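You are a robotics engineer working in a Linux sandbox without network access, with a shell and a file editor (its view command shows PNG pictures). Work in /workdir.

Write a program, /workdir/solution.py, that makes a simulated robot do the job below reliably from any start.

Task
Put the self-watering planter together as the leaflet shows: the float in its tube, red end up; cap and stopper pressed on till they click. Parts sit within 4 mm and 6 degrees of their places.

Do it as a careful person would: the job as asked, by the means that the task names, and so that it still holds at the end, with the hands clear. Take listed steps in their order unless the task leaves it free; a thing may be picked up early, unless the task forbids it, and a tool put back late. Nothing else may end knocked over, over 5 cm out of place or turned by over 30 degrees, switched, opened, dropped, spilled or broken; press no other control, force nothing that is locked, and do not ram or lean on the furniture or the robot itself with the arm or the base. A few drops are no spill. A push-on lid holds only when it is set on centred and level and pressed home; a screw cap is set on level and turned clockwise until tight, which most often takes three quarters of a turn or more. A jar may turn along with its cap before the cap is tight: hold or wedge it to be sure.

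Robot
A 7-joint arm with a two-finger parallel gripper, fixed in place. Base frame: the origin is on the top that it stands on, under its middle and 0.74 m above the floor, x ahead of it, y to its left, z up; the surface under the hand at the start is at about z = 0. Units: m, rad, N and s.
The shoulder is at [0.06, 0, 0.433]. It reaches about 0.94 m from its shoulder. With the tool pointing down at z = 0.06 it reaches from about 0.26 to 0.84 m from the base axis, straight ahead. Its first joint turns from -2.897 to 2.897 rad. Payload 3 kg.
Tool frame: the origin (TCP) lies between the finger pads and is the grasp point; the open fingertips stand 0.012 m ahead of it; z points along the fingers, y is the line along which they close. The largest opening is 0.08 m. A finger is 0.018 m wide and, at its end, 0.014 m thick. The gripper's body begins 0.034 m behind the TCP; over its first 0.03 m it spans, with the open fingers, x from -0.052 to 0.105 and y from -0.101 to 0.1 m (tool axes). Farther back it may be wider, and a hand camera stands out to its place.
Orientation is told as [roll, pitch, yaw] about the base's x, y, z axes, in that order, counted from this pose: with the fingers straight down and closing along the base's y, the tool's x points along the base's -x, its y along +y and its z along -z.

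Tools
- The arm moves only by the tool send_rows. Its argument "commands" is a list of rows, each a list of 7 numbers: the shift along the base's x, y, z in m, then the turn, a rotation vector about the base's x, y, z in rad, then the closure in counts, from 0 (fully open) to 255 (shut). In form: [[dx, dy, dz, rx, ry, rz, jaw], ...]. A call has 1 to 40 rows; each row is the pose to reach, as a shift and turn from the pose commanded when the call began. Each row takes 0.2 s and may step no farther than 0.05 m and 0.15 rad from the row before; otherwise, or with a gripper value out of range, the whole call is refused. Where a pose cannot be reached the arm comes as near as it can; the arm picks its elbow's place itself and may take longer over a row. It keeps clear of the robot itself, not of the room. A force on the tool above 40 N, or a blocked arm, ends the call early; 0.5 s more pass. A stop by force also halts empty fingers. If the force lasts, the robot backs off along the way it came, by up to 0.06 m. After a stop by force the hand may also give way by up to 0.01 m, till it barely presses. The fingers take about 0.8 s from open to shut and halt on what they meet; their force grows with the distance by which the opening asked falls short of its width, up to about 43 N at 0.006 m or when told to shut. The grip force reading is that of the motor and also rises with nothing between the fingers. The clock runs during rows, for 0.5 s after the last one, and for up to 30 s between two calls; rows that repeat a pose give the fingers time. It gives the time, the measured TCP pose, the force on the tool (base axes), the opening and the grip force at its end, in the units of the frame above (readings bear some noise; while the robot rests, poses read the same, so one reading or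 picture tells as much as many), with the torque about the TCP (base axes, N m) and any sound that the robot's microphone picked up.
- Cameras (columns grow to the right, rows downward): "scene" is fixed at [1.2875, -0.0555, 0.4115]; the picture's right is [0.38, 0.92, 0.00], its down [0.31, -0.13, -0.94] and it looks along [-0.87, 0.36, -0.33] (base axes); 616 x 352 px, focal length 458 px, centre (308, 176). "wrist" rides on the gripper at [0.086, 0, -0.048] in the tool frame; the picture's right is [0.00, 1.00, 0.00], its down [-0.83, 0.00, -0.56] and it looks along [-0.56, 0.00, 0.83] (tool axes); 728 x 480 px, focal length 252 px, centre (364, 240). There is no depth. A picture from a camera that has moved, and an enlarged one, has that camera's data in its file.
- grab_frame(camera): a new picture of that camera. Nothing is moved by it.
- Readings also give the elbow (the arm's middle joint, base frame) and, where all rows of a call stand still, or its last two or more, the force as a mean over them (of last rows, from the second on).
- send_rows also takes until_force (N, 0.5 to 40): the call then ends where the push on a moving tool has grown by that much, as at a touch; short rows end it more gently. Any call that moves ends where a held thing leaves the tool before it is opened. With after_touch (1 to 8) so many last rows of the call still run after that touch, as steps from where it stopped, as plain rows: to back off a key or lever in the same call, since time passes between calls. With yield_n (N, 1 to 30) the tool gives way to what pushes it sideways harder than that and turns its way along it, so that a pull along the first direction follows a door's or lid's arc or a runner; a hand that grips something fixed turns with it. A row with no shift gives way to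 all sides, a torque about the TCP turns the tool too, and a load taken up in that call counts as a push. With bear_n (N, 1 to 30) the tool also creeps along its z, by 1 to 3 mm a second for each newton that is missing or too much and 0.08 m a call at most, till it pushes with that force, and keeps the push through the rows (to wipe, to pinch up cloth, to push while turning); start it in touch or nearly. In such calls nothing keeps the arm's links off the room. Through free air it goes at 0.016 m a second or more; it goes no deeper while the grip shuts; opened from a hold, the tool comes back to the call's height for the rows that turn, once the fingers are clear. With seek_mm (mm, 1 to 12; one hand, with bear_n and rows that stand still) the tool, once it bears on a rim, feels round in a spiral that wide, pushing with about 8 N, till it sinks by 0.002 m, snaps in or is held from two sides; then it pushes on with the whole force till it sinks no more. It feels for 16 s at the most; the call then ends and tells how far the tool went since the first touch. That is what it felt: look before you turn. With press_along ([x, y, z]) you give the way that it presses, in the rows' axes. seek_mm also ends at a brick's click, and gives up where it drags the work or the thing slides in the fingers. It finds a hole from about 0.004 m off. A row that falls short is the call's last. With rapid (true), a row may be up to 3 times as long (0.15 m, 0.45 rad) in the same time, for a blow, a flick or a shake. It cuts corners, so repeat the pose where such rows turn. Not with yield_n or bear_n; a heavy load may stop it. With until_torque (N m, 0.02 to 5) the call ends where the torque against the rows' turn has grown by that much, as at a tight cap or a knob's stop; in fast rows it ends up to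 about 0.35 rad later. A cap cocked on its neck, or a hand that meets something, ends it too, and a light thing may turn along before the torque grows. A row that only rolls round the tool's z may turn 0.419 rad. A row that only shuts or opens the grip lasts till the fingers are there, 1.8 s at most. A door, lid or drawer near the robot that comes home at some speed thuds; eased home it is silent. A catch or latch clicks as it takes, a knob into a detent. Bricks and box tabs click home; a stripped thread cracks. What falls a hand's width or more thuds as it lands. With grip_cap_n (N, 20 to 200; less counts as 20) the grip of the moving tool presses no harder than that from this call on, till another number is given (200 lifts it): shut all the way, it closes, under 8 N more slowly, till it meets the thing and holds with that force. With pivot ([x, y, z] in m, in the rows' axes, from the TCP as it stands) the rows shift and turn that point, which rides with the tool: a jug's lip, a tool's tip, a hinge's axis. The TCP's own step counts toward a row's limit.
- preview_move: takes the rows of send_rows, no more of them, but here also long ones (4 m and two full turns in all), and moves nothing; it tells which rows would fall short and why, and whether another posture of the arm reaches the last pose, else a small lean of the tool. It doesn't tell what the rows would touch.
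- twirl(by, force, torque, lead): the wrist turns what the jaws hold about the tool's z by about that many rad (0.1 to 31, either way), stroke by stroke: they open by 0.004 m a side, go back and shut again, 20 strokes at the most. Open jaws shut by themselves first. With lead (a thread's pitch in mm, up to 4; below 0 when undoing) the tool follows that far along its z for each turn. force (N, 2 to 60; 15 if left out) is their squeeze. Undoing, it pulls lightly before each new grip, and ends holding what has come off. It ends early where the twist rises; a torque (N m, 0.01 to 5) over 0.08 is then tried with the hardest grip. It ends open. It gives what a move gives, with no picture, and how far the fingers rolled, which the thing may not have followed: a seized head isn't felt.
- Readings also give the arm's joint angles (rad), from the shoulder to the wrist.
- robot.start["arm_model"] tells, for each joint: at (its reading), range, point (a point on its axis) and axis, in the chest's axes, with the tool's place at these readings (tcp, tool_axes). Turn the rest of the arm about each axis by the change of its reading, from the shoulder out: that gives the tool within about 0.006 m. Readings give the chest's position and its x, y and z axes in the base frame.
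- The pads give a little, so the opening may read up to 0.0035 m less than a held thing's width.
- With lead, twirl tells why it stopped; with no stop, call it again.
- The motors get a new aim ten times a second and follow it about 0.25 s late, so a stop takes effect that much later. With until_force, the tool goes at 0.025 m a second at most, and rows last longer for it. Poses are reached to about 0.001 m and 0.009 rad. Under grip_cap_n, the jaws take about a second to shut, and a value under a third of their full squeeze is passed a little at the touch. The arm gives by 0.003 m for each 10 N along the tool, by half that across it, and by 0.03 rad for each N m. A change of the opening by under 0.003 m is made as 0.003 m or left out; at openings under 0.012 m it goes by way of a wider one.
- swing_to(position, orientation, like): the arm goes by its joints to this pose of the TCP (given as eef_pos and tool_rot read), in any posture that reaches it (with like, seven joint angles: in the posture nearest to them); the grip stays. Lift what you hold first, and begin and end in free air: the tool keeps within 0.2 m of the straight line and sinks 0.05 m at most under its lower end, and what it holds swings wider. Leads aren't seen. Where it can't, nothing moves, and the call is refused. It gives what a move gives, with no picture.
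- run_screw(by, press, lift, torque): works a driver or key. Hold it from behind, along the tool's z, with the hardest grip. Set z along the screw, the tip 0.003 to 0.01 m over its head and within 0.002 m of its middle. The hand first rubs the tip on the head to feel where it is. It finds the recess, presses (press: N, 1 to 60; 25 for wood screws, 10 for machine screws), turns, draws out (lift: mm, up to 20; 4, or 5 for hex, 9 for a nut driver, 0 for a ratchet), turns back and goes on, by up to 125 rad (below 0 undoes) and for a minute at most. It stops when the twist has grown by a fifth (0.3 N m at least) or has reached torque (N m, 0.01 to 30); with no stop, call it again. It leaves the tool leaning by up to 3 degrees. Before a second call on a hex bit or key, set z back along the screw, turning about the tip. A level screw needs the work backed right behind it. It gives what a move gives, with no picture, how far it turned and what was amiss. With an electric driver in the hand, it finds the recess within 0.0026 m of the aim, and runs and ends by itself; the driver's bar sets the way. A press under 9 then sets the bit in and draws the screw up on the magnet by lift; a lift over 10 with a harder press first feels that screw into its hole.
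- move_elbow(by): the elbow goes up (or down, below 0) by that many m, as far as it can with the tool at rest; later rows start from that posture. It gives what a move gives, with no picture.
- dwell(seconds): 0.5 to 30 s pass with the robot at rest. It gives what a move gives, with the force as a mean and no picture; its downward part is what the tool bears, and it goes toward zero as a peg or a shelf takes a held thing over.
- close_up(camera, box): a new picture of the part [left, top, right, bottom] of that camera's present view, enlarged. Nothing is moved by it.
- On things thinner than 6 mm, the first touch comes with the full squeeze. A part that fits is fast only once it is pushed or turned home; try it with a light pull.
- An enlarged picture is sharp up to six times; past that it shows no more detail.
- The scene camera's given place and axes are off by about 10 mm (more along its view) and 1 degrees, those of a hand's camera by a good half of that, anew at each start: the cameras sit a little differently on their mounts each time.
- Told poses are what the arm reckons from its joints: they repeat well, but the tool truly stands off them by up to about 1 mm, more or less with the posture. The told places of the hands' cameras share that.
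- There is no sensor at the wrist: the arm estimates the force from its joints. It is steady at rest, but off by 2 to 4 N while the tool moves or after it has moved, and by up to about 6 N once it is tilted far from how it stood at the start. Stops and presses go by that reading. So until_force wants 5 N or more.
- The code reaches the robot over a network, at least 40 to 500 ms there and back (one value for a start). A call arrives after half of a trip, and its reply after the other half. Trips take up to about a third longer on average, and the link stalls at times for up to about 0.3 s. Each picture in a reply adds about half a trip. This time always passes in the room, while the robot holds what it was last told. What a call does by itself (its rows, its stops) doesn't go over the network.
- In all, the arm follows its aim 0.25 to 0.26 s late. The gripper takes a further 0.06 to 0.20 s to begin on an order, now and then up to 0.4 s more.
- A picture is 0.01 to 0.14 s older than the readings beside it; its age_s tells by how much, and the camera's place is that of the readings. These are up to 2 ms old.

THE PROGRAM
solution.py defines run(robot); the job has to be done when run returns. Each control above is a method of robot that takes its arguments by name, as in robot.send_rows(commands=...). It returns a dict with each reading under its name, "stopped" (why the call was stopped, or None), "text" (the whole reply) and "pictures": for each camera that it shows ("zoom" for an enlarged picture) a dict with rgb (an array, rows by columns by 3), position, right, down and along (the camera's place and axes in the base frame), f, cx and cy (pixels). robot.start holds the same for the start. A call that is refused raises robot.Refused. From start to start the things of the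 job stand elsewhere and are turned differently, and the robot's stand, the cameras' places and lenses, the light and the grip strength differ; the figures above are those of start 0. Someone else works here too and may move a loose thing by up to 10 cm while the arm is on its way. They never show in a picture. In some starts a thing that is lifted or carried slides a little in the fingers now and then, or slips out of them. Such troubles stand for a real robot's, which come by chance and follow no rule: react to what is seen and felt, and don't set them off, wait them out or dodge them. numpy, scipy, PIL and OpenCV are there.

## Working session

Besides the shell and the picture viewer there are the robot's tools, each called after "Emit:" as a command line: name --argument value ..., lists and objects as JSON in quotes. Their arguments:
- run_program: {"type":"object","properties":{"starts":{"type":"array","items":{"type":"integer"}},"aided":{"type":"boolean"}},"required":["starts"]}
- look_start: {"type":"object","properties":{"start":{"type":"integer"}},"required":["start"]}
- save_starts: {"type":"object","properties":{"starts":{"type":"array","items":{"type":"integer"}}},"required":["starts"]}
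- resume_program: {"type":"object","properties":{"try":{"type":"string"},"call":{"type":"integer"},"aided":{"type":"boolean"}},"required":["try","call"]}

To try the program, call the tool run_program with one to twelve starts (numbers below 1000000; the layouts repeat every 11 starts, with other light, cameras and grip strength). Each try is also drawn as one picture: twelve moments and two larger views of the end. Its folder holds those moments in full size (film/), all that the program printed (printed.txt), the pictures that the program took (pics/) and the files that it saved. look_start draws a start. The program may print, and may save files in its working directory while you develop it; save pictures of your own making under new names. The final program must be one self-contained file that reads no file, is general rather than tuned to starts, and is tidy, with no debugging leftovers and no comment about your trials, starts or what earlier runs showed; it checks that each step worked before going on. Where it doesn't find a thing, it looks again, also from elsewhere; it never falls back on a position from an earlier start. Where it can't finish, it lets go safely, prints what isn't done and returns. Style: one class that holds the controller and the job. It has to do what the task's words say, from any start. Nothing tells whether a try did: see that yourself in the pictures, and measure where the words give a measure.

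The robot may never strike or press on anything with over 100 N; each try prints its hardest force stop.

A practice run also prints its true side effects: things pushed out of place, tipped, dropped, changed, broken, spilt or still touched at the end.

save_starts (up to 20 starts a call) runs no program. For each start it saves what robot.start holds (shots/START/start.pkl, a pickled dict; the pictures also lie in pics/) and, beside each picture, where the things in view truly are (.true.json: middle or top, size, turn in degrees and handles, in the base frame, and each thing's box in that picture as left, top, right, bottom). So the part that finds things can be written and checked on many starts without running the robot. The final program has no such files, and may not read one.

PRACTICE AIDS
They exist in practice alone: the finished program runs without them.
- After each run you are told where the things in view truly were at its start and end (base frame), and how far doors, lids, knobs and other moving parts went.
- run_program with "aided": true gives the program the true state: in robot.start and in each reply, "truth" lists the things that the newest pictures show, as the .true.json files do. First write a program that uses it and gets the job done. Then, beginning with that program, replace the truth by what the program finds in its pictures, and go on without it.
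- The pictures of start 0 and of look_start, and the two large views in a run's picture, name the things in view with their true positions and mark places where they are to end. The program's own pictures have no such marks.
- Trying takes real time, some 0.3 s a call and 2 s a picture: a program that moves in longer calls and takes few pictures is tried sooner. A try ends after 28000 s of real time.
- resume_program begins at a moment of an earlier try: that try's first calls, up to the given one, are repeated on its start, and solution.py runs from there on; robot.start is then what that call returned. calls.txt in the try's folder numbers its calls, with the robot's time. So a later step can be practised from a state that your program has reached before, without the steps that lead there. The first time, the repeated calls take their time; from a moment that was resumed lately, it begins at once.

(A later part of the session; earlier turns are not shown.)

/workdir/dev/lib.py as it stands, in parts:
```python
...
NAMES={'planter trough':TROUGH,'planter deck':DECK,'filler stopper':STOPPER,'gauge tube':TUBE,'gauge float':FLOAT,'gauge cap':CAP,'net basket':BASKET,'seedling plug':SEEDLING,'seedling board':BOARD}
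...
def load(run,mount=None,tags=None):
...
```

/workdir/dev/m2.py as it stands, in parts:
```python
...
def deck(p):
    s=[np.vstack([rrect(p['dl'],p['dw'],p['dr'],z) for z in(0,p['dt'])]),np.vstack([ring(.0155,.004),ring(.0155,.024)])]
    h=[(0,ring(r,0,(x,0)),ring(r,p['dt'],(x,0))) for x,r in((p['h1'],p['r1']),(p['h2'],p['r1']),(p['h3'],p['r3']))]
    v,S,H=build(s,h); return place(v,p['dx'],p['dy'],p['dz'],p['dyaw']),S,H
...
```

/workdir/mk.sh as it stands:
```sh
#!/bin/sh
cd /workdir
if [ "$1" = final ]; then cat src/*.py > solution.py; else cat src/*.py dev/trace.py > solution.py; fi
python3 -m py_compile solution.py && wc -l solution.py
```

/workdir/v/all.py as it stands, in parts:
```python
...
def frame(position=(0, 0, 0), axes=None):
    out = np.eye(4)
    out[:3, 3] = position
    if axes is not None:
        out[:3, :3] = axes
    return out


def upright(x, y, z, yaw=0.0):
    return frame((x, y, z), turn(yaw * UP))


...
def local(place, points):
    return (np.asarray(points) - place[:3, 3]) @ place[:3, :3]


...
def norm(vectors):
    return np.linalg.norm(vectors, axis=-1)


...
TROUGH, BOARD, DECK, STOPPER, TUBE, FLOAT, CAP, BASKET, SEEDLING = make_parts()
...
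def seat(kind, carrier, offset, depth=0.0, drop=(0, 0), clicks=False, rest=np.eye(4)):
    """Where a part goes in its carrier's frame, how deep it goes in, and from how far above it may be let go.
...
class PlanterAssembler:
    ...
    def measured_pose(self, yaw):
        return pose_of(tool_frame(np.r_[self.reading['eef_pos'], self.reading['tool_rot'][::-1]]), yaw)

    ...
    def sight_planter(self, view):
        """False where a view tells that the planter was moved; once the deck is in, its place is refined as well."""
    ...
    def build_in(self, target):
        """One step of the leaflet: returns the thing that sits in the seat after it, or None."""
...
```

```bash
cd /workdir/dev && cat > t80.py <<'EOF'
from lib import *
rows=[]
for d in sorted(glob.glob('/workdir/runs/0[4-6]*')):
    if not os.path.exists(d+'/log.pkl') or not os.path.exists(d+'/state_%s.pkl'%'x') and False: continue
    try: L=pickle.load(open(d+'/log.pkl','rb')); T=L[-1]['truth']
    except Exception: continue
    if len(L)<30: continue
    tr=[t for t in T if t['name']=='planter trough']
    if not tr: continue
    tr=tr[0]; P=upright(*tr['centre'][:2],0,np.radians(tr['yaw'])); r={}
    for t in T:
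        k=NAMES.get(t['name'])
        if k in (DECK,STOPPER,TUBE,FLOAT,CAP,BASKET,SEEDLING):
            c=local(P,t['centre']); x={'tube':.108,'float':.108,'cap':.108,'deck':0,'stopper':0}.get(k.name,.056*np.sign(c[0]))
            e=(c[:2]-[x,0])*1e3
            if norm(e)<8: r[k.name+('+' if x==.056 else '-' if x<0 else '')]=e
            if k is DECK: r['dyaw']=np.array([t['yaw']-tr['yaw'],0])
    rows.append((d[-12:],r))
keys=['deck','dyaw','stopper','tube','float','cap','basket+','basket-','seedling+','seedling-']
for k in keys:
    a=np.array([r[k] for _,r in rows if k in r]); print(k,len(a),a.mean(0).round(2),a.std(0).round(2),'max',norm(a).max().round(1),'n>3.5:',[n for n,r in rows if k in r and norm(r[k])>3.5])
EOF
sed -i '1a import os' t80.py; python3 t80.py
```

```text
deck 45 [0.59 0.11] [0.74 0.69] max 2.2 n>3.5: []
dyaw 46 [3.93 0.  ] [26.1  0. ] max 179.0 n>3.5: ['045_start205']
stopper 42 [0.63 0.05] [0.71 0.67] max 2.2 n>3.5: []
tube 44 [0.99 0.43] [1.06 1.28] max 4.5 n>3.5: ['046_start218']
float 44 [1.28 0.1 ] [1.26 1.52] max 4.3 n>3.5: ['/044_start52', '046_start218', '047_start223']
cap 43 [1.01 0.46] [1.06 1.28] max 4.5 n>3.5: ['046_start218']
basket+ 43 [0.65 0.08] [0.94 1.14] max 2.9 n>3.5: []
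basket- 42 [0.28 0.2 ] [0.92 0.94] max 2.7 n>3.5: []
seedling+ 41 [ 0.79 -0.05] [1.3  1.09] max 4.2 n>3.5: ['060_start233']
seedling- 35 [0.59 0.23] [0.88 1.04] max 3.5 n>3.5: ['045_start203']
```

```bash
cd /workdir && cat > dev/exp.py <<'EOF'
A.reading=A.robot._r.start; A.pose=A.measured_pose(None); A.stopper.origin=A.stopper.place; A.stopper.place=frame((0.835,0.137,0.049)); A.stopper.missing=True
A.deck.carrier=A.trough
_T['skip']=[]
print(A.build_in(seat(STOPPER, A.deck, (0, 0, 0.015), 0.009, clicks=True)) is not None)
EOF
realpath runs/055_start234/state_48.pkl > dev/resume.txt; sed -n 58,66p runs/055_start234/calls.txt | cut -c1-150
```

```text
58 117.7 s preview_move
59 119.5 s send_rows
60 120.8 s send_rows
61 122.1 s send_rows
62 122.9 s preview_move
63 127.1 s send_rows
64 127.3 s grab_frame
65 128.7 s send_rows
66 129.3 s preview_move
```

Emit:
resume_program --try "055_start234" --call 62 --aided true

```text
start 234: the program crashed; ended at 123 s after 0 calls; force stops 0; side effects: none; picture: runs/061_start234/film.png
truly, at the start (base frame, m): planter trough middle [0.427, 0.294, 0.035], turned 4.0 degrees; planter deck middle [0.112, 0.265, 0.012], turned -18.0 degrees; gauge tube middle [0.645, 0.235, 0.061], turned 0.0 degrees; gauge float middle [0.705, 0.235, 0.053], turned 0.0 degrees; net basket middle [0.635, 0.315, 0.032], turned 0.0 degrees; seedling plug middle [0.775, 0.315, 0.056], turned 0.0 degrees; net basket middle [0.707, 0.315, 0.032], turned 0.0 degrees; seedling plug middle [0.838, 0.315, 0.056], turned 0.0 degrees; filler stopper middle [0.835, 0.235, 0.021], turned 0.0 degrees; gauge cap middle [0.77, 0.235, 0.016], turned 0.0 degrees; planter leaflet middle [0.195, 0.527, 0.133], turned -2.0 degrees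; yellow t-shirt middle [0.526, 0.508, 0.032], its own corners (two of the hem, then the upper outer ends) [[0.53, 0.429, 0.001], [0.522, 0.501, 0.001], [0.624, 0.557, 0.001], [0.449, 0.453, 0.001]], the middle of its top edge [0.548, 0.592, 0.005], 20% lying open
truly, at the end (base frame, m): planter trough middle [0.427, 0.294, 0.035], turned 4.0 degrees; planter deck middle [0.426, 0.294, 0.07], turned 4.0 degrees; gauge float middle [0.705, 0.235, 0.053], turned 0.0 degrees; net basket middle [0.635, 0.315, 0.032], turned 0.0 degrees; seedling plug middle [0.775, 0.315, 0.056], turned 0.0 degrees; net basket middle [0.707, 0.315, 0.032], turned 0.0 degrees; seedling plug middle [0.838, 0.315, 0.056], turned 0.0 degrees; filler stopper middle [0.323, 0.209, 0.015], turned -74.0 degrees; gauge cap middle [0.77, 0.235, 0.016], turned 0.0 degrees; seedling board middle [0.735, 0.28, 0.018], turned 0.0 degrees; tea towel middle [0.832, 0.506, 0.023], its own corners [[0.694, 0.516, 0.001], [0.839, 0.437, 0.001], [0.94, 0.578, 0.001], [0.8, 0.584, 0.012]], 23% lying open
Traceback (most recent call last):
  File "solution.py", line 2243, in run
    try: A.run()
         ~~~~~^^
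  File "solution.py", line 2242, in <lambda>
    if S and os.path.exists('/workdir/dev/exp.py'): A.run=lambda:exec(open('/workdir/dev/exp.py').read(),dict(globals(),A=A))
                                                                 ~~~~^^^^^^^^^^^^^^^^^^^^^^^^^^^^^^^^^^^^^^^^^^^^^^^^^^^^^^^^
  File "<string>", line 4, in <module>
  File "solution.py", line 2220, in _build2
    pickle.dump(dict(st=st,things=[(t.place,t.carrier and ids.index(id(t.carrier)),t.missing) for t in s.things],done=_T['done'],pics=_T['pics']),open('state_%d.pkl'%s.robot.n,'wb'))
    ~~~~~~~~~~~^^^^^^^^^^^^^^^^^^^^^^^^^^^^^^^^^^^^^^^^^^^^^^^^^^^^^^^^^^^^^^^^^^^^^^^^^^^^^^^^^^^^^^^^^^^^^^^^^^^^^^^^^^^^^^^^^^^^^^^^^^^^^^^^^^^^^^^^^^^^^^^^^^^^^^^^^^^^^^^^^^^^^^^
AttributeError: Can't get local object 'run.<locals>.<lambda>'
```

```bash
cd /workdir && sed -i 's/A.build_in(seat/_build(A,seat/' dev/exp.py && sed -i "s/^_T\['skip'\]=\[\]/_T['skip']=[]; vars(A).pop('survey'); vars(A).pop('find_planter')/" dev/exp.py && cat dev/exp.py
```

```text
A.reading=A.robot._r.start; A.pose=A.measured_pose(None); A.stopper.origin=A.stopper.place; A.stopper.place=frame((0.835,0.137,0.049)); A.stopper.missing=True
A.deck.carrier=A.trough
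_T['skip']=[]; vars(A).pop('survey'); vars(A).pop('find_planter')
print(_build(A,seat(STOPPER, A.deck, (0, 0, 0.015), 0.009, clicks=True)) is not None)
```

Emit:
resume_program --try "055_start234" --call 62 --aided true

```text
start 234: the program ran to its end; ended at 519 s after 216 calls; force stops 0; side effects: none; picture: runs/062_start234/film.png
truly, at the start (base frame, m): planter trough middle [0.427, 0.294, 0.035], turned 4.0 degrees; planter deck middle [0.112, 0.265, 0.012], turned -18.0 degrees; gauge tube middle [0.645, 0.235, 0.061], turned 0.0 degrees; gauge float middle [0.705, 0.235, 0.053], turned 0.0 degrees; net basket middle [0.635, 0.315, 0.032], turned 0.0 degrees; seedling plug middle [0.775, 0.315, 0.056], turned 0.0 degrees; net basket middle [0.707, 0.315, 0.032], turned 0.0 degrees; seedling plug middle [0.838, 0.315, 0.056], turned 0.0 degrees; filler stopper middle [0.835, 0.235, 0.021], turned 0.0 degrees; gauge cap middle [0.77, 0.235, 0.016], turned 0.0 degrees; planter leaflet middle [0.195, 0.527, 0.133], turned -2.0 degrees; yellow t-shirt middle [0.526, 0.508, 0.032], its own corners (two of the hem, then the upper outer ends) [[0.53, 0.429, 0.001], [0.522, 0.501, 0.001], [0.624, 0.557, 0.001], [0.449, 0.453, 0.001]], the middle of its top edge [0.548, 0.592, 0.005], 20% lying open
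truly, at the end (base frame, m): planter trough middle [0.427, 0.294, 0.035], turned 4.0 degrees; planter deck middle [0.427, 0.294, 0.07], turned 4.0 degrees; gauge tube middle [0.645, 0.235, 0.061], turned 0.0 degrees; gauge float middle [0.705, 0.235, 0.053], turned 0.0 degrees; net basket middle [0.635, 0.315, 0.032], turned 0.0 degrees; seedling plug middle [0.775, 0.315, 0.056], turned 0.0 degrees; net basket middle [0.707, 0.315, 0.032], turned 0.0 degrees; seedling plug middle [0.838, 0.315, 0.056], turned 0.0 degrees; filler stopper middle [0.427, 0.294, 0.084], turned -60.0 degrees; gauge cap middle [0.77, 0.235, 0.016], turned 0.0 degrees; yellow t-shirt middle [0.526, 0.508, 0.032], its own corners (two of the hem, then the upper outer ends) [[0.53, 0.429, 0.001], [0.522, 0.501, 0.001], [0.624, 0.557, 0.001], [0.449, 0.453, 0.001]], the middle of its top edge [0.548, 0.592, 0.005], 20% lying open; planter leaflet middle [0.195, 0.527, 0.133], turned -2.0 degrees; seedling board middle [0.735, 0.28, 0.018], turned 0.0 degrees
True
```

```bash
cd /workdir && rm dev/exp.py && mkdir -p src_062 && cp src/*.py src_062/ && echo "dict(tube=[R()],float=[R()],cap=[R()],basket=[R()],seedling=[-1,R()])" > dev/drops.txt && ./mk.sh
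```

```text
2244 solution.py
```

Emit:
run_program --starts '[236,237,238,239,240,241]' --aided true

```text
start 236: the program ran to its end; ended at 1104 s after 424 calls; force stops 0; side effects: none; picture: runs/063_start236/film.png
truly, at the start (base frame, m): planter trough middle [0.408, 0.297, 0.035], turned 3.0 degrees; planter deck middle [0.098, 0.261, 0.012], turned 16.0 degrees; gauge tube middle [0.645, 0.235, 0.061], turned 0.0 degrees; gauge float middle [0.705, 0.235, 0.053], turned 0.0 degrees; net basket middle [0.635, 0.315, 0.032], turned 0.0 degrees; seedling plug middle [0.775, 0.315, 0.056], turned 0.0 degrees; net basket middle [0.707, 0.315, 0.032], turned 0.0 degrees; seedling plug middle [0.838, 0.315, 0.056], turned 0.0 degrees; filler stopper middle [0.835, 0.235, 0.021], turned 0.0 degrees; gauge cap middle [0.77, 0.235, 0.016], turned 0.0 degrees
truly, at the end (base frame, m): planter trough middle [0.408, 0.297, 0.035], turned 3.0 degrees; planter deck middle [0.408, 0.296, 0.07], turned 3.0 degrees; gauge tube middle [0.517, 0.302, 0.062], turned 3.0 degrees; gauge float middle [0.518, 0.302, 0.058], turned 5.0 degrees; net basket middle [0.464, 0.299, 0.051], turned -1.0 degrees; seedling plug middle [0.464, 0.299, 0.079], turned 4.0 degrees; net basket middle [0.352, 0.293, 0.051], turned 26.0 degrees; seedling plug middle [0.926, 0.238, 0.02], turned -39.0 degrees; filler stopper middle [0.408, 0.296, 0.084], turned -4.0 degrees; gauge cap middle [0.517, 0.302, 0.111], turned -2.0 degrees; yellow t-shirt middle [0.526, 0.508, 0.032], its own corners (two of the hem, then the upper outer ends) [[0.53, 0.429, 0.001], [0.522, 0.501, 0.001], [0.624, 0.557, 0.001], [0.449, 0.453, 0.001]], the middle of its top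 edge [0.548, 0.592, 0.005], 20% lying open; seedling board middle [0.735, 0.28, 0.018], turned 0.0 degrees
FAIL seedling

start 237: the program ran to its end; ended at 1176 s after 489 calls; force stops 0; side effects: none; picture: runs/063_start237/film.png
truly, at the start (base frame, m): planter trough middle [0.305, 0.3, 0.035], turned -11.0 degrees; planter deck middle [0.012, 0.276, 0.012], turned 16.0 degrees; gauge tube middle [0.544, 0.229, 0.061], turned 0.0 degrees; gauge float middle [0.604, 0.229, 0.053], turned 0.0 degrees; net basket middle [0.534, 0.309, 0.032], turned 0.0 degrees; seedling plug middle [0.674, 0.31, 0.056], turned 0.0 degrees; net basket middle [0.606, 0.309, 0.032], turned 0.0 degrees; seedling plug middle [0.737, 0.31, 0.056], turned 0.0 degrees; filler stopper middle [0.734, 0.23, 0.021], turned 0.0 degrees; gauge cap middle [0.669, 0.23, 0.016], turned 0.0 degrees; yellow t-shirt middle [0.426, 0.508, 0.032], its own corners (two of the hem, then the upper outer ends) [[0.431, 0.429, 0.001], [0.422, 0.501, 0.001], [0.524, 0.557, 0.001], [0.349, 0.453, 0.001]], the middle of its top edge [0.448, 0.592, 0.005], 20% lying open; planter leaflet middle [0.041, 0.533, 0.133], turned 3.0 degrees
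truly, at the end (base frame, m): planter trough middle [0.305, 0.3, 0.035], turned -11.0 degrees; planter deck middle [0.306, 0.299, 0.07], turned -11.0 degrees; gauge tube middle [0.451, 0.209, 0.015], turned -43.0 degrees; gauge float middle [0.603, 0.229, 0.053], turned 0.0 degrees; net basket middle [0.361, 0.287, 0.051], turned -31.0 degrees; seedling plug middle [0.36, 0.288, 0.079], turned 168.0 degrees; net basket middle [0.249, 0.309, 0.051], turned -3.0 degrees; seedling plug middle [0.25, 0.309, 0.079], turned -11.0 degrees; filler stopper middle [0.306, 0.299, 0.084], turned -4.0 degrees; gauge cap middle [0.668, 0.23, 0.016], turned 0.0 degrees; planter leaflet middle [0.041, 0.533, 0.133], turned 3.0 degrees; yellow t-shirt middle [0.426, 0.508, 0.032], its own corners (two of the hem, then the upper outer ends) [[0.431, 0.429, 0.001], [0.422, 0.501, 0.001], [0.524, 0.557, 0.001], [0.349, 0.453, 0.001]], the middle of its top edge [0.448, 0.592, 0.005], 20% lying open
truly, parts that move: brown carton back bottom flap turns from 90 (shut) to 0 (open) degrees: 0 at the start, 0 to 0 on the way, 0 at the end; brown carton front bottom flap turns from 90 (shut) to 0 (open) degrees: 0 at the start, 0 to 0 on the way, 0 at the end; brown carton left bottom flap turns from 90 (shut) to 0 (open) degrees: 0 at the start, 0 to 0 on the way, 0 at the end
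FAIL tube
FAIL float
FAIL cap

start 238: the program ran to its end; ended at 2243 s after 1036 calls; force stops 1, the hardest at 40 N; side effects: none; picture: runs/063_start238/film.png
truly, at the start (base frame, m): planter trough middle [0.305, 0.265, 0.035], turned -13.0 degrees; planter deck middle [0.007, 0.274, 0.012], turned 7.0 degrees; gauge tube middle [0.545, 0.235, 0.061], turned 0.0 degrees; gauge float middle [0.605, 0.235, 0.053], turned 0.0 degrees; net basket middle [0.535, 0.315, 0.032], turned 0.0 degrees; seedling plug middle [0.675, 0.315, 0.056], turned 0.0 degrees; net basket middle [0.607, 0.315, 0.032], turned 0.0 degrees; seedling plug middle [0.738, 0.315, 0.056], turned 0.0 degrees; filler stopper middle [0.735, 0.235, 0.021], turned 0.0 degrees; gauge cap middle [0.67, 0.235, 0.016], turned 0.0 degrees; yellow t-shirt middle [0.426, 0.508, 0.032], its own corners (two of the hem, then the upper outer ends) [[0.43, 0.429, 0.001], [0.422, 0.501, 0.001], [0.524, 0.557, 0.001], [0.349, 0.453, 0.001]], the middle of its top edge [0.448, 0.592, 0.005], 20% lying open; planter leaflet middle [-0.015, 0.529, 0.133], turned -7.0 degrees; seedling board middle [0.635, 0.28, 0.018], turned 0.0 degrees
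truly, at the end (base frame, m): planter trough middle [0.305, 0.265, 0.035], turned -13.0 degrees; planter deck middle [0.305, 0.265, 0.07], turned -13.0 degrees; gauge tube middle [0.41, 0.241, 0.062], turned 3.0 degrees; gauge float middle [0.462, 0.22, 0.007], turned -180.0 degrees; net basket middle [0.36, 0.252, 0.051], turned 117.0 degrees; seedling plug middle [0.359, 0.253, 0.079], turned -13.0 degrees; net basket middle [0.251, 0.277, 0.051], turned -12.0 degrees; seedling plug middle [0.251, 0.278, 0.079], turned 168.0 degrees; filler stopper middle [0.305, 0.265, 0.084], turned 2.0 degrees; gauge cap middle [0.508, 0.079, 0.015], turned -59.0 degrees; yellow t-shirt middle [0.426, 0.508, 0.032], its own corners (two of the hem, then the upper outer ends) [[0.43, 0.429, 0.001], [0.422, 0.501, 0.001], [0.524, 0.557, 0.001], [0.349, 0.453, 0.001]], the middle of its top edge [0.448, 0.592, 0.005], 20% lying open; planter leaflet middle [-0.015, 0.529, 0.133], turned -7.0 degrees
truly, parts that move: brown carton back wall turns from 90 (shut) to 0 (open) degrees: 178 at the start, 178 to 178 on the way, 178 at the end; brown carton back bottom flap turns from 90 (shut) to 0 (open) degrees: 0 at the start, 0 to 0 on the way, 0 at the end; brown carton left wall turns from 90 (shut) to 0 (open) degrees: 2 at the start, 2 to 2 on the way, 2 at the end; brown carton right bottom flap turns from 90 (shut) to 0 (open) degrees: -0 at the start, -0 to -0 on the way, -0 at the end; brown carton front bottom flap turns from 90 (shut) to 0 (open) degrees: 0 at the start, 0 to 0 on the way, 0 at the end
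FAIL float
FAIL cap

start 239: the program ran to its end; ended at 2036 s after 895 calls; force stops 0; side effects: none; picture: runs/063_start239/film.png
truly, at the start (base frame, m): planter trough middle [0.016, 0.448, 0.035], turned 28.0 degrees; planter deck middle [-0.226, 0.197, 0.012], turned 66.0 degrees; gauge tube middle [0.219, 0.552, 0.061], turned 45.0 degrees; gauge float middle [0.262, 0.594, 0.053], turned 45.0 degrees; net basket middle [0.155, 0.601, 0.032], turned 45.0 degrees; seedling plug middle [0.254, 0.7, 0.056], turned 45.0 degrees; net basket middle [0.206, 0.652, 0.032], turned 45.0 degrees; seedling plug middle [0.299, 0.745, 0.056], turned 45.0 degrees; filler stopper middle [0.353, 0.686, 0.021], turned 45.0 degrees; gauge cap middle [0.307, 0.64, 0.016], turned 45.0 degrees; planter leaflet middle [-0.358, 0.409, 0.133], turned 52.0 degrees; yellow t-shirt middle [-0.058, 0.66, 0.032], its own corners (two of the hem, then the upper outer ends) [[0.001, 0.608, 0.001], [-0.056, 0.652, 0.001], [-0.024, 0.765, 0.001], [-0.074, 0.567, 0.001]], the middle of its top edge [-0.102, 0.735, 0.005], 20% lying open
truly, at the end (base frame, m): planter trough middle [0.014, 0.45, 0.035], turned 28.0 degrees; planter deck middle [0.241, 0.372, 0.012], turned 133.0 degrees; gauge tube middle [0.109, 0.501, 0.058], turned 43.0 degrees; gauge float middle [0.111, 0.501, 0.054], turned 40.0 degrees; net basket middle [0.065, 0.477, 0.029], turned 65.0 degrees; seedling plug middle [0.066, 0.476, 0.082], turned 27.0 degrees; net basket middle [0.065, 0.477, 0.054], turned 35.0 degrees; seedling plug middle [0.299, 0.745, 0.056], turned 45.0 degrees; filler stopper middle [0.287, 0.418, 0.012], turned 171.0 degrees; gauge cap middle [0.109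, 0.501, 0.107], turned 45.0 degrees; yellow t-shirt middle [-0.058, 0.66, 0.032], its own corners (two of the hem, then the upper outer ends) [[0.001, 0.608, 0.001], [-0.056, 0.652, 0.001], [-0.024, 0.765, 0.001], [-0.074, 0.567, 0.001]], the middle of its top edge [-0.102, 0.735, 0.005], 20% lying open; seedling board middle [0.251, 0.647, 0.018], turned 45.0 degrees
FAIL stopper
FAIL basket
FAIL seedling

start 240: the program ran to its end; ended at 1287 s after 549 calls; force stops 0; side effects: none; picture: runs/063_start240/film.png
truly, at the start (base frame, m): planter trough middle [0.408, 0.262, 0.035], turned 8.0 degrees; planter deck middle [0.068, 0.274, 0.012], turned -8.0 degrees; gauge tube middle [0.645, 0.235, 0.061], turned 0.0 degrees; gauge float middle [0.705, 0.235, 0.053], turned 0.0 degrees; net basket middle [0.635, 0.315, 0.032], turned 0.0 degrees; seedling plug middle [0.775, 0.315, 0.056], turned 0.0 degrees; net basket middle [0.707, 0.315, 0.032], turned 0.0 degrees; seedling plug middle [0.838, 0.315, 0.056], turned 0.0 degrees; filler stopper middle [0.835, 0.235, 0.021], turned 0.0 degrees; gauge cap middle [0.77, 0.235, 0.016], turned 0.0 degrees; seedling board middle [0.735, 0.28, 0.018], turned 0.0 degrees; yellow t-shirt middle [0.526, 0.508, 0.032], its own corners (two of the hem, then the upper outer ends) [[0.531, 0.429, 0.001], [0.522, 0.501, 0.001], [0.624, 0.557, 0.001], [0.449, 0.453, 0.001]], the middle of its top edge [0.548, 0.592, 0.005], 20% lying open
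truly, at the end (base frame, m): planter trough middle [0.408, 0.262, 0.035], turned 8.0 degrees; planter deck middle [0.409, 0.264, 0.07], turned 8.0 degrees; gauge tube middle [0.517, 0.28, 0.062], turned -17.0 degrees; gauge float middle [0.516, 0.281, 0.058], turned 9.0 degrees; net basket middle [0.464, 0.272, 0.051], turned -131.0 degrees; seedling plug middle [0.464, 0.271, 0.079], turned 8.0 degrees; net basket middle [0.354, 0.256, 0.051], turned -22.0 degrees; seedling plug middle [0.353, 0.256, 0.079], turned 8.0 degrees; filler stopper middle [0.409, 0.264, 0.084], turned -6.0 degrees; gauge cap middle [0.517, 0.28, 0.111], turned -18.0 degrees; yellow t-shirt middle [0.526, 0.508, 0.032], its own corners (two of the hem, then the upper outer ends) [[0.531, 0.429, 0.001], [0.522, 0.501, 0.001], [0.624, 0.557, 0.001], [0.449, 0.453, 0.001]], the middle of its top edge [0.548, 0.592, 0.005], 20% lying open; seedling board middle [0.735, 0.28, 0.018], turned 0.0 degrees

start 241: the program ran to its end; ended at 3133 s after 1575 calls; force stops 3, the hardest at 42 N; side effects: wp cap on the floor; picture: runs/063_start241/film.png
truly, at the start (base frame, m): planter trough middle [0.427, 0.263, 0.035], turned -5.0 degrees; planter deck middle [0.08, 0.261, 0.012], turned 7.0 degrees; gauge tube middle [0.645, 0.235, 0.061], turned 0.0 degrees; gauge float middle [0.705, 0.235, 0.053], turned 0.0 degrees; net basket middle [0.635, 0.315, 0.032], turned 0.0 degrees; seedling plug middle [0.775, 0.315, 0.056], turned 0.0 degrees; net basket middle [0.707, 0.315, 0.032], turned 0.0 degrees; seedling plug middle [0.838, 0.315, 0.056], turned 0.0 degrees; filler stopper middle [0.835, 0.235, 0.021], turned 0.0 degrees; gauge cap middle [0.77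, 0.235, 0.016], turned 0.0 degrees; planter leaflet middle [0.171, 0.529, 0.133], turned -2.0 degrees; yellow t-shirt middle [0.526, 0.508, 0.032], its own corners (two of the hem, then the upper outer ends) [[0.53, 0.429, 0.001], [0.522, 0.501, 0.001], [0.624, 0.557, 0.001], [0.449, 0.453, 0.001]], the middle of its top edge [0.548, 0.592, 0.005], 20% lying open
truly, at the end (base frame, m): planter trough middle [0.427, 0.263, 0.035], turned -5.0 degrees; planter deck middle [0.429, 0.262, 0.07], turned -5.0 degrees; gauge tube middle [0.537, 0.253, 0.062], turned -3.0 degrees; gauge float middle [0.537, 0.252, 0.058], turned -107.0 degrees; net basket middle [0.409, 0.069, 0.028], turned -67.0 degrees; seedling plug middle [0.775, 0.315, 0.056], turned 0.0 degrees; net basket middle [0.432, 0.079, 0.028], turned -66.0 degrees; seedling plug middle [0.838, 0.315, 0.056], turned 0.0 degrees; filler stopper middle [0.429, 0.262, 0.084], turned 4.0 degrees; seedling board middle [0.735, 0.28, 0.018], turned 0.0 degrees; yellow t-shirt middle [0.526, 0.508, 0.032], its own corners (two of the hem, then the upper outer ends) [[0.53, 0.429, 0.001], [0.522, 0.501, 0.001], [0.624, 0.557, 0.001], [0.449, 0.453, 0.001]], the middle of its top edge [0.548, 0.592, 0.005], 20% lying open
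FAIL cap
FAIL basket
FAIL basket
FAIL seedling
FAIL seedling
```

```bash
cd /workdir; cat dev/v.sh; cat > dev/k.sh <<'EOF'
#!/bin/sh
# key lines of a run between two regexes
grep -v "      off" runs/$1*/trace.txt | grep -v "^plan #.*None" | grep -v "^   #" | grep -v "^low_way\|^locate\|^between_f.*True\|^sight_planter.*True" | sed 's/np.float64//g; s/array//g; s/  */ /g' | sed -n "/$2/,/${3:-ZZZ}/p" | cut -c1-${W:-170} | head -${N:-60}
EOF
chmod +x dev/k.sh; dev/k.sh 063_start239 "^survey" "STEP.*tube"
```

```text
#!/bin/sh
# v.sh RUN [from-regex] : trace with preview lists cut
grep -v "off \[" /workdir/runs/$1*/trace.txt | sed -n "/${2:-STEP}/,\$p" | sed 's/ (1 is at the shoulder)//; s/the arm would meet the robot.s body/BODY/; s/send_ //; s/gap 0.0[78][0-9]* //' | cut -c1-${W:-160} | awk '/preview/{n++; if(n>'${N:-2}') next} !/preview/{n=0} {print}'
survey #19 12.0s 
 trough@[0.013 0.448 0.035] err[-2.7 0.4 0. ] dyaw-0.0 tilt0.0/0
 deck@[-0.228 0.196 0.012] err[-2.4 -0.7 0. ] dyaw-0.2 tilt0.0/0
 stopper@[0.352 0.687 0.021] err[-1.1 1. -0. ] tilt0.0/0
 cap@[0.306 0.641 0.016] err[-0.9 0.8 0. ] tilt0.0/0
 float@[0.26 0.594 0.053] err[-1.6 0.4 0. ] tilt0.0/0
 board@[0.249 0.648 0.018] err[-2.2 1.2 -0. ] dyaw-0.5 tilt0.0/0
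 tube@[0.218 0.554 0.061] err[-0.9 1.5 0. ] tilt0.0/0
 basket@[0.154 0.601 0.032] err[-1.2 0. -0. ] tilt0.0/0
 basket@[0.205 0.652 0.032] err[-1.4 0.3 -0. ] tilt0.0/0
 seedling@[0.252 0.701 0.056] err[-1.6 0.8 0.2] dyaw0.2 tilt0.0/0
 seedling@[0.297 0.745 0.056] err[-2. 0.4 0.2] dyaw0.2 tilt0.0/0
find_planter #26 1.4s (True, 'trough@[0.013 0.448 0.035] err[-3.1 -0.4 0. ] dyaw0.5 tilt0.0/0')
STEP #26 deck
plan_tow #27 27.4s (([-0.153, 0.269, 0.042, 0.6 , 0.48 , -0.6 ]), 15, ([-0.171, 0.336, 0.033, 0.24 , 0.12 , -0.36 ]), [0.108, 0, 0])
refresh #30 0.2s (True, 'deck@[-0.227 0.196 0.012] err[-0.9 -1.3 0. ] dyaw0.2 tilt0.0/0')
drag #37 0.0s deck@[-0.212 0.265 0.012] err[14.3 67.8 0. ] dyaw9.0 tilt0.0/0
pick #37 28.5s (True, 'deck', 'drag')
find #52 6.0s (True, 'deck@[-0.216 0.264 0.012] err[-0.2 0.5 0.4] dyaw-0.2 tilt0.0/0')
plan #53 1.8s ('deck', (([-0.216, 0.264, 0.023, 1.236, 0.68 , 0. ]), (0.048), ([0., 0., 1.]), (4.56)))
refresh #58 0.2s (True, 'deck@[-0.216 0.264 0.012] err[-0.4 -0.4 0.4] dyaw-0.3 tilt0.0/0')
pick #63 9.8s (True, 'deck', '')
sight_load #66 0.0s ('deck@[0.012 0.447 0.108] err[-0.8 -0.7 0.9] dyaw-0.1 tilt0.8/1', (0.85))
lower #69 0.0s (True, 'deck', ([0.3, 0.5, 1.2]), 0, ([ 0.49, 0.69, -0. ]))
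insert #71 0.4s (True, 'deck')
inspect #72 0.1s (np.True_, 'deck@[0.014 0.448 0.071] err[-0.2 -1. 0.9] dyaw-0.1 tilt0.0/0', ([ 1. , -0.1, 0.9]))
STEP #72 stopper
plan #73 5.6s ('stopper', (([ 0.352, 0.687, 0.034, 2.225, -0.32 , 0. ]), (0.049), ([ 0.191, -0.25 , 0.949]), (3.19)))
refresh #76 0.2s (True, 'stopper@[0.352 0.689 0.021] err[-1.4 2.6 -0. ] tilt0.0/0')
pick #81 10.3s (True, 'stopper', '')
sight_load #84 0.0s ('stopper@[0.014 0.449 0.121] err[-1.4 2.8 0. ] tilt1.8/1', (0.79))
lower #90 0.0s (False, 'stopper', ([-0. , 0.7, -5.1]), 0, ([ 2.06, -0.36, 0. ]))
sight_load #94 0.1s ('stopper@[0.014 0.451 0.123] err[-2.4 3.5 -0.6] tilt2.1/0', (0.38))
sight_planter #94 0.0s (np.False_, 'deck@[0.014 0.45 0.071] err[ -1.4 3. -37.1] dyaw-0.0 tilt0.0/2')
find_planter #104 3.6s (False, 'trough@[0.013 0.448 0.035] err[-3.1 -0.4 0. ] dyaw0.5 tilt0.0/0')
sight_load #107 0.2s ('stopper@[0.014 0.451 0.118] err[-1.1 -0.6 -3.2] tilt10.9/3', (0.36))
sight_planter #107 0.1s (np.False_, 'deck@[0.014 0.45 0.071] err[ -0.4 -1. -34.1] dyaw-135.0 tilt0.0/4')
sight_load #110 0.2s ('stopper@[0.014 0.45 0.12 ] err[-0.8 -1.1 -3. ] tilt0.6/14', (0.39))
sight_planter #110 0.0s (np.False_, 'deck@[0.014 0.45 0.071] err[ -0.4 2. -37.1] dyaw-135.0 tilt0.0/15')
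lower #167 0.2s (False, 'stopper', ([ 2.7, -1.6, 9. ]), 0, ([ 4.42, -0.57, 0. ]))
insert #170 11.1s (False, 'stopper')
sight_load #173 0.2s ('stopper@[0.284 0.416 0.051] err[-3.4 -3.3 1.2] tilt1.4/0', (0.55))
lower #174 0.0s (False, 'stopper', ([ 0.7, 1.2, 21.9]), 4, ([ 4.19, -0.55, 0. ]))
sight_load #178 0.1s ('stopper@[0.287 0.419 0.047] err[-3.1 -4.2 1.2] tilt1.0/1', (0.46))
lower #179 0.0s (False, 'stopper', ([ 0.5, 0.9, 21.8]), 4, ([ 4.19, -0.54, 0. ]))
sight_load #183 0.2s ('stopper@[0.287 0.419 0.047] err[-3.4 -4.3 1.7] tilt1.0/1', (0.45))
lower #184 0.0s (False, 'stopper', ([ 0.7, 0.4, 21.7]), 4, ([ 4.19, -0.52, 0. ]))
sight_load #188 0.2s ('stopper@[0.286 0.418 0.047] err[-4. -4.7 0.6] tilt3.1/1', (0.56))
lower #189 0.0s (False, 'stopper', ([ 0.4, 1.2, 21.2]), 4, ([ 4.19, -0.58, 0. ]))
sight_load #193 0.2s ('stopper@[0.286 0.419 0.048] err[-4.1 -4.7 1.2] tilt0.6/1', (0.52))
lower #194 0.0s (False, 'stopper', ([ 1. , 1.1, 21.9]), 9, ([ 4.19, -0.56, 0. ]))
sight_load #198 0.2s ('stopper@[0.286 0.419 0.047] err[-3.9 -5.2 1.8] tilt0.9/1', (0.48))
lower #199 0.0s (False, 'stopper', ([ 0.8, 0.9, 21.9]), 9, ([ 4.19, -0.54, 0. ]))
insert #200 7.5s (False, 'stopper')
sight_load #203 0.2s ('stopper@[0.235 0.371 0.045] err[-1.7 -1.1 -0.5] tilt3.2/1', (0.71))
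lower #204 0.0s (False, 'stopper', ([ 0.1, -0.1, 24. ]), 4, ([ 4.19, -0.6 , 0. ]))
sight_load #208 0.0s ('stopper@[0.234 0.368 0.047] err[-1.5 0.1 0. ] tilt0.2/2', (0.78))
lower #209 0.0s (False, 'stopper', ([ 0.2, 0.3, 23.8]), 9, ([ 4.19, -0.6 , -0. ]))
sight_load #213 0.1s ('stopper@[0.233 0.366 0.047] err[-2. 0.3 0.1] tilt0.3/2', (0.72))
lower #214 0.0s (False, 'stopper', ([ 0.7, 0.2, 24. ]), 9, ([ 4.19, -0.6 , -0. ]))
```

View /workdir/runs/063_start239/film.png

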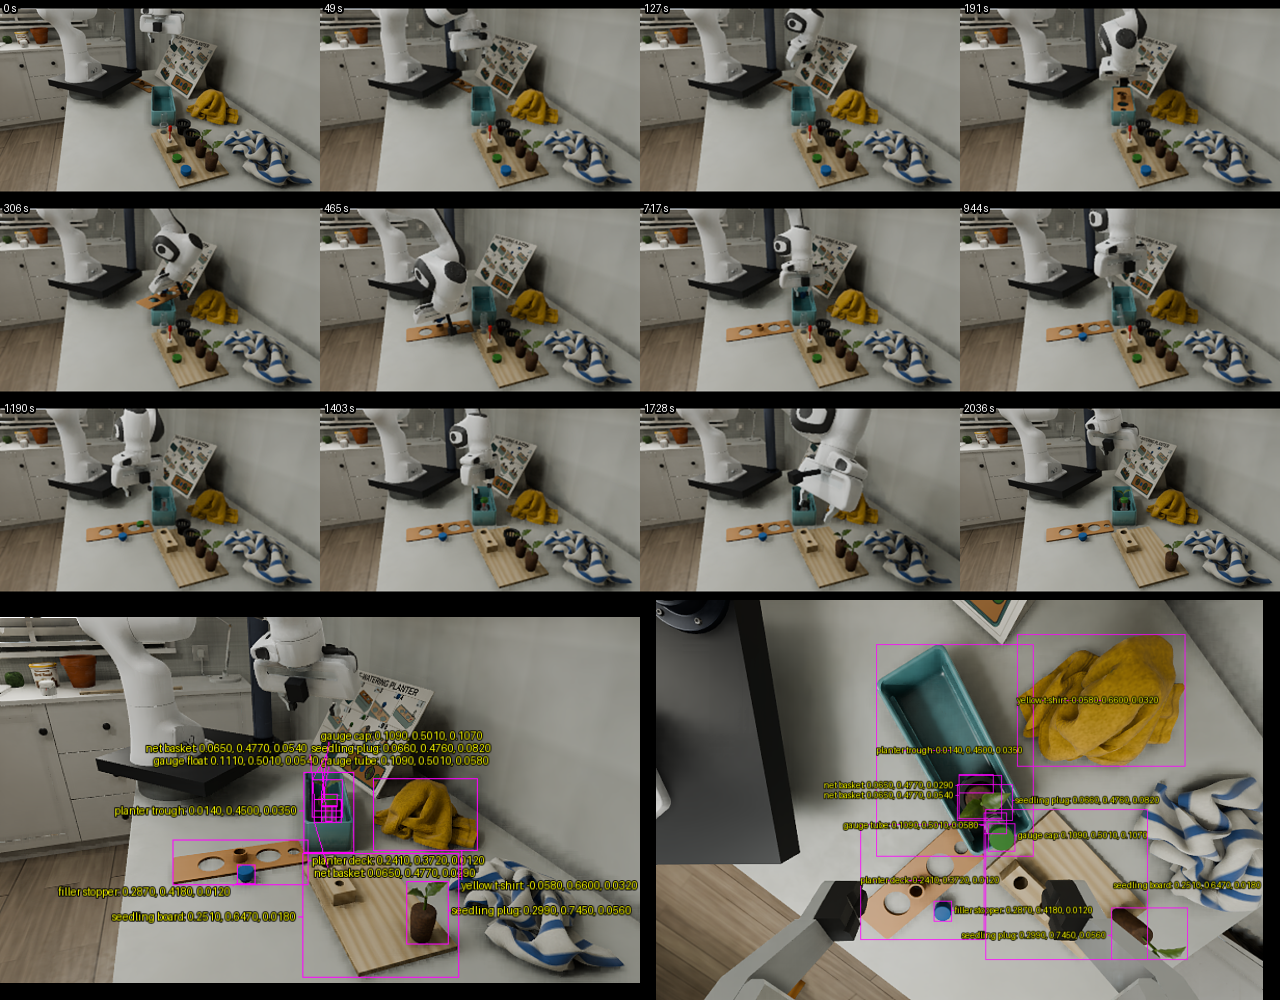

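```bash
cd /workdir && grep "   #\(8[0-9]\|9[0-3]\) " -A1 runs/063_start239/trace.txt | cut -c1-220 | grep -v "^--"; grep -n "^8[5-9] \|^9[0-2] " runs/063_start239/calls.txt; grep -h "^lower.*\(stopper\|cap\)" runs/04[5-7]*/trace.txt runs/055*/trace.txt runs/063*/trace.txt | sed 's/np.float64//g; s/array//g; s/  */ /g' | awk '{print $4,$5,$6,$7,$8,$9,$10}' | grep -v "False" | sed 's/.*(True, //' | cut -c1-34 | awk '{printf "%s | ", $0} NR%5==0{print ""}' | head -30
```

```text
   #80 t217 send_ [0.352 0.688 0.033] [ 2.23 -0.32 -0.01] gap 0.0294 G32 F [-0.1, 0.1, 2.5] q [ 0.9  1.2  0.3  1.3 -0.   0.5 -1.2]    
      off [-0.1, -0.2, -0.2, 4.0, 3.0, -9.0]
   #81 t219 send_ [0.351 0.689 0.073] [ 2.22 -0.32  0.  ] gap 0.0294 G31 F [-0.2, 1.6, 0.4] q [ 0.9  1.2  0.4  1.3 -0.   0.6 -1.2]    
      off [-0.2, 0.4, -0.2, -1.3, 4.0, 2.0]
   #83 t229 send_ [0.014 0.448 0.133] [ 2.06 -0.32  0.  ] gap 0.0294 G32 F [1.0, -0.3, 1.7] q [ 1.1  0.5  0.5  2.6  0.4 -0.2 -0.9]    
      off [-0.1, 0.5, 0.2, 5.1, -5.0, 3.0]
   #85 t232 send_ [0.015 0.449 0.11 ] [ 2.06 -0.36  0.  ] gap 0.0294 G32 F [0.5, 1.3, 1.5] q [ 1.1  0.6  0.6  2.6  0.4 -0.4 -0.9] 15   
      off [0.4, -0.3, 0.0, -3.9, 0.8, 2.0]
   #86 t234 send_ [0.014 0.449 0.097] [ 2.06 -0.36  0.  ] gap 0.0294 G32 F [0.5, 1.9, 3.6] q [ 1.1  0.7  0.5  2.6  0.4 -0.4 -0.9] 6  row 9: touch 
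   #87 t236 send_ [0.014 0.449 0.097] [ 2.06 -0.36  0.  ] gap 0.0294 G32 F [0.1, 0.9, 2.9] q [ 1.1  0.7  0.5  2.6  0.4 -0.4 -0.9] 12  row 6: touch 
   #88 t239 send_ [0.014 0.449 0.097] [ 2.06 -0.36  0.  ] gap 0.0294 G33 F [-0.5, 1.0, 3.6] q [ 1.1  0.7  0.5  2.6  0.4 -0.4 -0.9] 20  row 10: touch 
   #89 t243 send_ [0.014 0.45  0.092] [ 2.06 -0.36 -0.  ] gap 0.0297 G32 F [-2.2, -2.3, 28.5] q [ 1.1  0.7  0.5  2.6  0.3 -0.4 -0.9] 30   
      off [-0.2, 0.7, 8.7, 3.0, -5.0, -4.0]
   #90 t244 send_ [0.014 0.45  0.092] [ 2.06 -0.36  0.  ] gap 0.0297 G32 F [-1.7, 3.6, 5.7] q [ 1.1  0.7  0.5  2.6  0.3 -0.4 -0.9]    
      off [0.0, 0.0, -8.3, -2.0, 3.0, 2.0]
   #91 t246 send_ [0.014 0.448 0.131] [ 2.05 -0.36  0.  ] gap 0.0297 G32 F [0.8, 2.8, -2.1] q [ 1.1  0.5  0.6  2.7  0.4 -0.3 -0.9]    
      off [0.3, -1.1, -0.9, -2.0, 2.0, 2.0]
   #93 t249 send_ [0.014 0.449 0.131] [ 2.05 -0.36  0.  ] gap 0.0297 G32 F [1.0, 1.7, -1.2] q [ 1.1  0.5  0.6  2.7  0.4 -0.3 -0.9]    
      off [0.2, 0.6, -0.1, -4.9, 0.8, 2.0]
85:85 231.7 s send_rows
86:86 234.3 s send_rows
87:87 236.3 s send_rows
88:88 238.9 s send_rows
89:89 242.7 s send_rows
90:90 243.7 s send_rows
91:91 245.7 s send_rows
92:92 247.2 s preview_move
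'stopper', ([ 0.5, -1. , -1. | 'cap', ([ 0.8, -0.5, 0.9]), 0, | 'stopper', ([ 0.6, 0.2, -1.5]), 0, | 'cap', ([ 0.5, 0.3, -0.3]), 0, | 'stopper', ([ 0.9, 0.3, -2.7]), 0, | 
'cap', ([ 1.2, -0.2, -0.3]), 0, | 'stopper', ([ 0.2, 0.5, -1.1]), 0, | 'cap', ([ 0.1, -0.2, 0.4]), 0, | 'stopper', ([ 0. , 0.2, -1.9]), | 'cap', ([0.3, 0.3, 0.6]), 0, ([ | 
'stopper', ([ 0. , -0.6, -0.5]), | 'cap', ([-0.1, -0. , 0.4]), 0, | 'stopper', ([-0.3, -0.4, -1.2]), 0 | 'cap', ([0.2, 0.1, 0. ]), 0, | 'stopper', ([-0.4, -0.1, 0.9]), 0, | 
'cap', ([0.1, 0. , 0.6]), 0, | 'stopper', ([ 0. , -0.4, -1.8]), | 'cap', ([0.9, 0.5, 0.4]), 0, ([ | 'stopper', ([ 0.8, -0.5, -2. ]), | 'stopper', ([ 0.5, 0.1, -2. ]), | 
'cap', ([0.4, 0.2, 0.4]), 0, ([ | 'stopper', ([-0.1, 0.3, -3. ]), 0, | 'cap', ([-0. , 0.2, -1. ]), | 'stopper', ([-0.2, -0.6, -1. ]), 0 | 'cap', ([0.7, 0.4, 0.5]), 0, ([ | 
'stopper', ([ 0.1, 0.5, -1.9]), 0, | 'cap', ([0.6, 0.5, 0.3]), 0, ([ | 'stopper', ([ 0.4, -0.1, -1.8]), 0 | 'cap', ([0.4, 0.2, 0.1]), 0, ([ | 'stopper', ([ 0.6, 0.5, -2.7]), 0, | 
'stopper', ([-0.2, 0.2, -1.9]), 0, | 'cap', ([ 0.1, 1.2, -0.1]), 0, | 'stopper', ([-0.4, -1. , -1.5]), 0 | 'cap', ([-0.3, -0.2, 0.7]), 0, ([ | 'stopper', ([ 0.5, -0.2, -0.8]), 0 | 
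'cap', ([0.7, 0.4, 0. ]), 0, | 'stopper', ([ 0. , -0.5, -0.8]), | 'cap', ([0.9, 1.2, 0.5]), 0, ([ | 'stopper', ([0.1, 0.2, 8.8]), 9, ( | 'stopper', ([-0.1, -0. , 9.8]), 9, | 
'stopper', ([-0.2, -0.1, 9. ]), 9, | 'stopper', ([ 0.7, 0.6, -1.8]), 0, | 'cap', ([0.4, 0.1, 0.8]), 0, ([ | 'stopper', ([ 0.5, 0.6, -2.8]), 0, | 'cap', ([-0.1, 0.1, -0.5]), 0, ([ | 
'stopper', ([ 0.1, 0.3, -1.5]), 0, | 'cap', ([ 0.5, -0. , 0.3]), | 'stopper', ([ 0.7, 0.4, -1.7]), 0, | 'cap', ([ 0.1, 0.3, -0.4]), 0, | 'stopper', ([-1.3, 0.8, -1.7]), 0, | 
'cap', ([ 0.7, 0.4, -0.5]), 0, | 'stopper', ([-0.1, -0.5, -2.6]), 0 | 'cap', ([ 0.5, -0.3, 0.1]), 0, | 'stopper', ([ 0.6, 0.5, -2. ]), | 'cap', ([ 0.9, 0.7, -0.1]), 0, | 
'stopper', ([-0.9, 0.3, -1.9]), 0, | 'cap', ([ 0.5, -0.2, -0.1]), 0, | 'stopper', ([ 0.1, -0.9, -2.1]), 0 | 'cap', ([0.2, 0.2, 0.2]), 0, ([ | 'stopper', ([-0.8, -1.4, -1.4]), 0 | 
'cap', ([0.1, 1. , 0.5]), 0, | 'stopper', ([-0.5, 0.4, -1.1]), 0, | 'stopper', ([ 0.2, -0. , 8.7]), | 'stopper', ([ 1.7, 1.7, 11. ]), | 'stopper', ([ 1.6, -0.1, 10.9]), 9 | 
'stopper', ([ 2.7, 1.5, 12. ]), | 'stopper', ([ 3.1, 1.5, 11.8]), 9, | 'stopper', ([ 0.2, 0. , -1.1]), | 'stopper', ([-0. , 0.2, 9. ]), | 'stopper', ([0.2, 0.4, 9.2]), 9, ( | 
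'stopper', ([ 2.5, 2.6, 11.2]), 9, | 'stopper', ([ 1.7, 1.8, 11.5]), 9, | 'stopper', ([ 2.9, 1.8, 12.6]), 9, | 'stopper', ([ 0.1, 0.1, -1.4]), 0, | 'cap', ([ 0.5, -0.3, -0.4]), 0, | 
'stopper', ([ 1.5, 0.5, -2.9]), 0, | 'cap', ([ 0.6, 0.1, -0.2]), 0, | 'stopper', ([-0. , -0. , -0.7]), | 'stopper', ([-0.2, 0.5, -0.3]), 0, | 'cap', ([0.5, 0.1, 0.3]), 0, ([ | 
'stopper', ([ 0.1, -0.3, -1.5]), 0 | 'stopper', ([ 0.2, 0.4, -0.8]), 0, | 'cap', ([ 0.6, -0. , 0.2]), | 'cap', ([ 0.2, -0.6, 0.7]), 0, | 'cap', ([ 1.1, -0.4, 0.9]), 0, | 
'stopper', ([-0.9, 0.4, -1. ]), 0, | 'cap', ([0.6, 0.4, 0.1]), 0, ([ | 'stopper', ([ 0.1, -0.6, -1.1]), 0 | 'cap', ([0.9, 0.9, 0.3]), 0, ([1.7 | 'stopper', ([ 0.9, -0. , -1.6]), | 
'stopper', ([ 0.3, 0.4, -2.5]), 0, | 'cap', ([-0.2, 0.4, 0.1]), 0, ([ | 'cap', ([-0.2, -0.3, 0.4]), 0, ([- | 'cap', ([ 0.4, -0. , 0.5]), | 'cap', ([-0.4, 0. , 0.2]), 0, | 
'cap', ([-0.5, -0.4, 0.2]), 0, ([ | 'cap', ([ 0.1, -0.2, 0.2]), 0, | 'cap', ([0. , 0.7, 0.1]), 0, | 'cap', ([-0.7, 0. , 0.4]), 0, | 'cap', ([-0.6, -0.5, 0.5]), 0, ([ | 
'cap', ([ 0.6, -0.2, 0.4]), 0, | 'cap', ([-0.2, 0.3, 0.7]), 0, ([ | 'cap', ([ 0.1, -0.6, -0.4]), 0, | 'cap', ([ 0.1, -0.7, 0.4]), 0, | 'cap', ([-0.3, 0. , 0.1]), 0, | 
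'cap', ([-0.2, -0.2, 0.5]), 0, ([ | 'cap', ([-0.7, 0.1, 0.3]), 0, ([ | 'cap', ([ 0.3, -0.4, 0.2]), 0, | 'cap', ([-0.3, 0.3, 0.3]), 0, ([ | 'cap', ([-0.5, -0.3, 0.3]), 0, ([ | 
'cap', ([-0.3, 0.1, -0.1]), 0, ([ | 'stopper', ([0.1, 0.3, 1. ]), 0, | 'stopper', ([-0.7, 0.1, 0.5]), 0,  | 'stopper', ([0.4, 0.2, 0.1]), 0, ( | 'cap', ([ 0.1, 0.3, -3.6]), 0, | 
'stopper', ([-0.5, -0.3, -1.8]), 0 | 'cap', ([ 0.3, -0.2, 0.5]), 0, | 'stopper', ([ 0.8, -0.9, -0.2]), 0 | 
```

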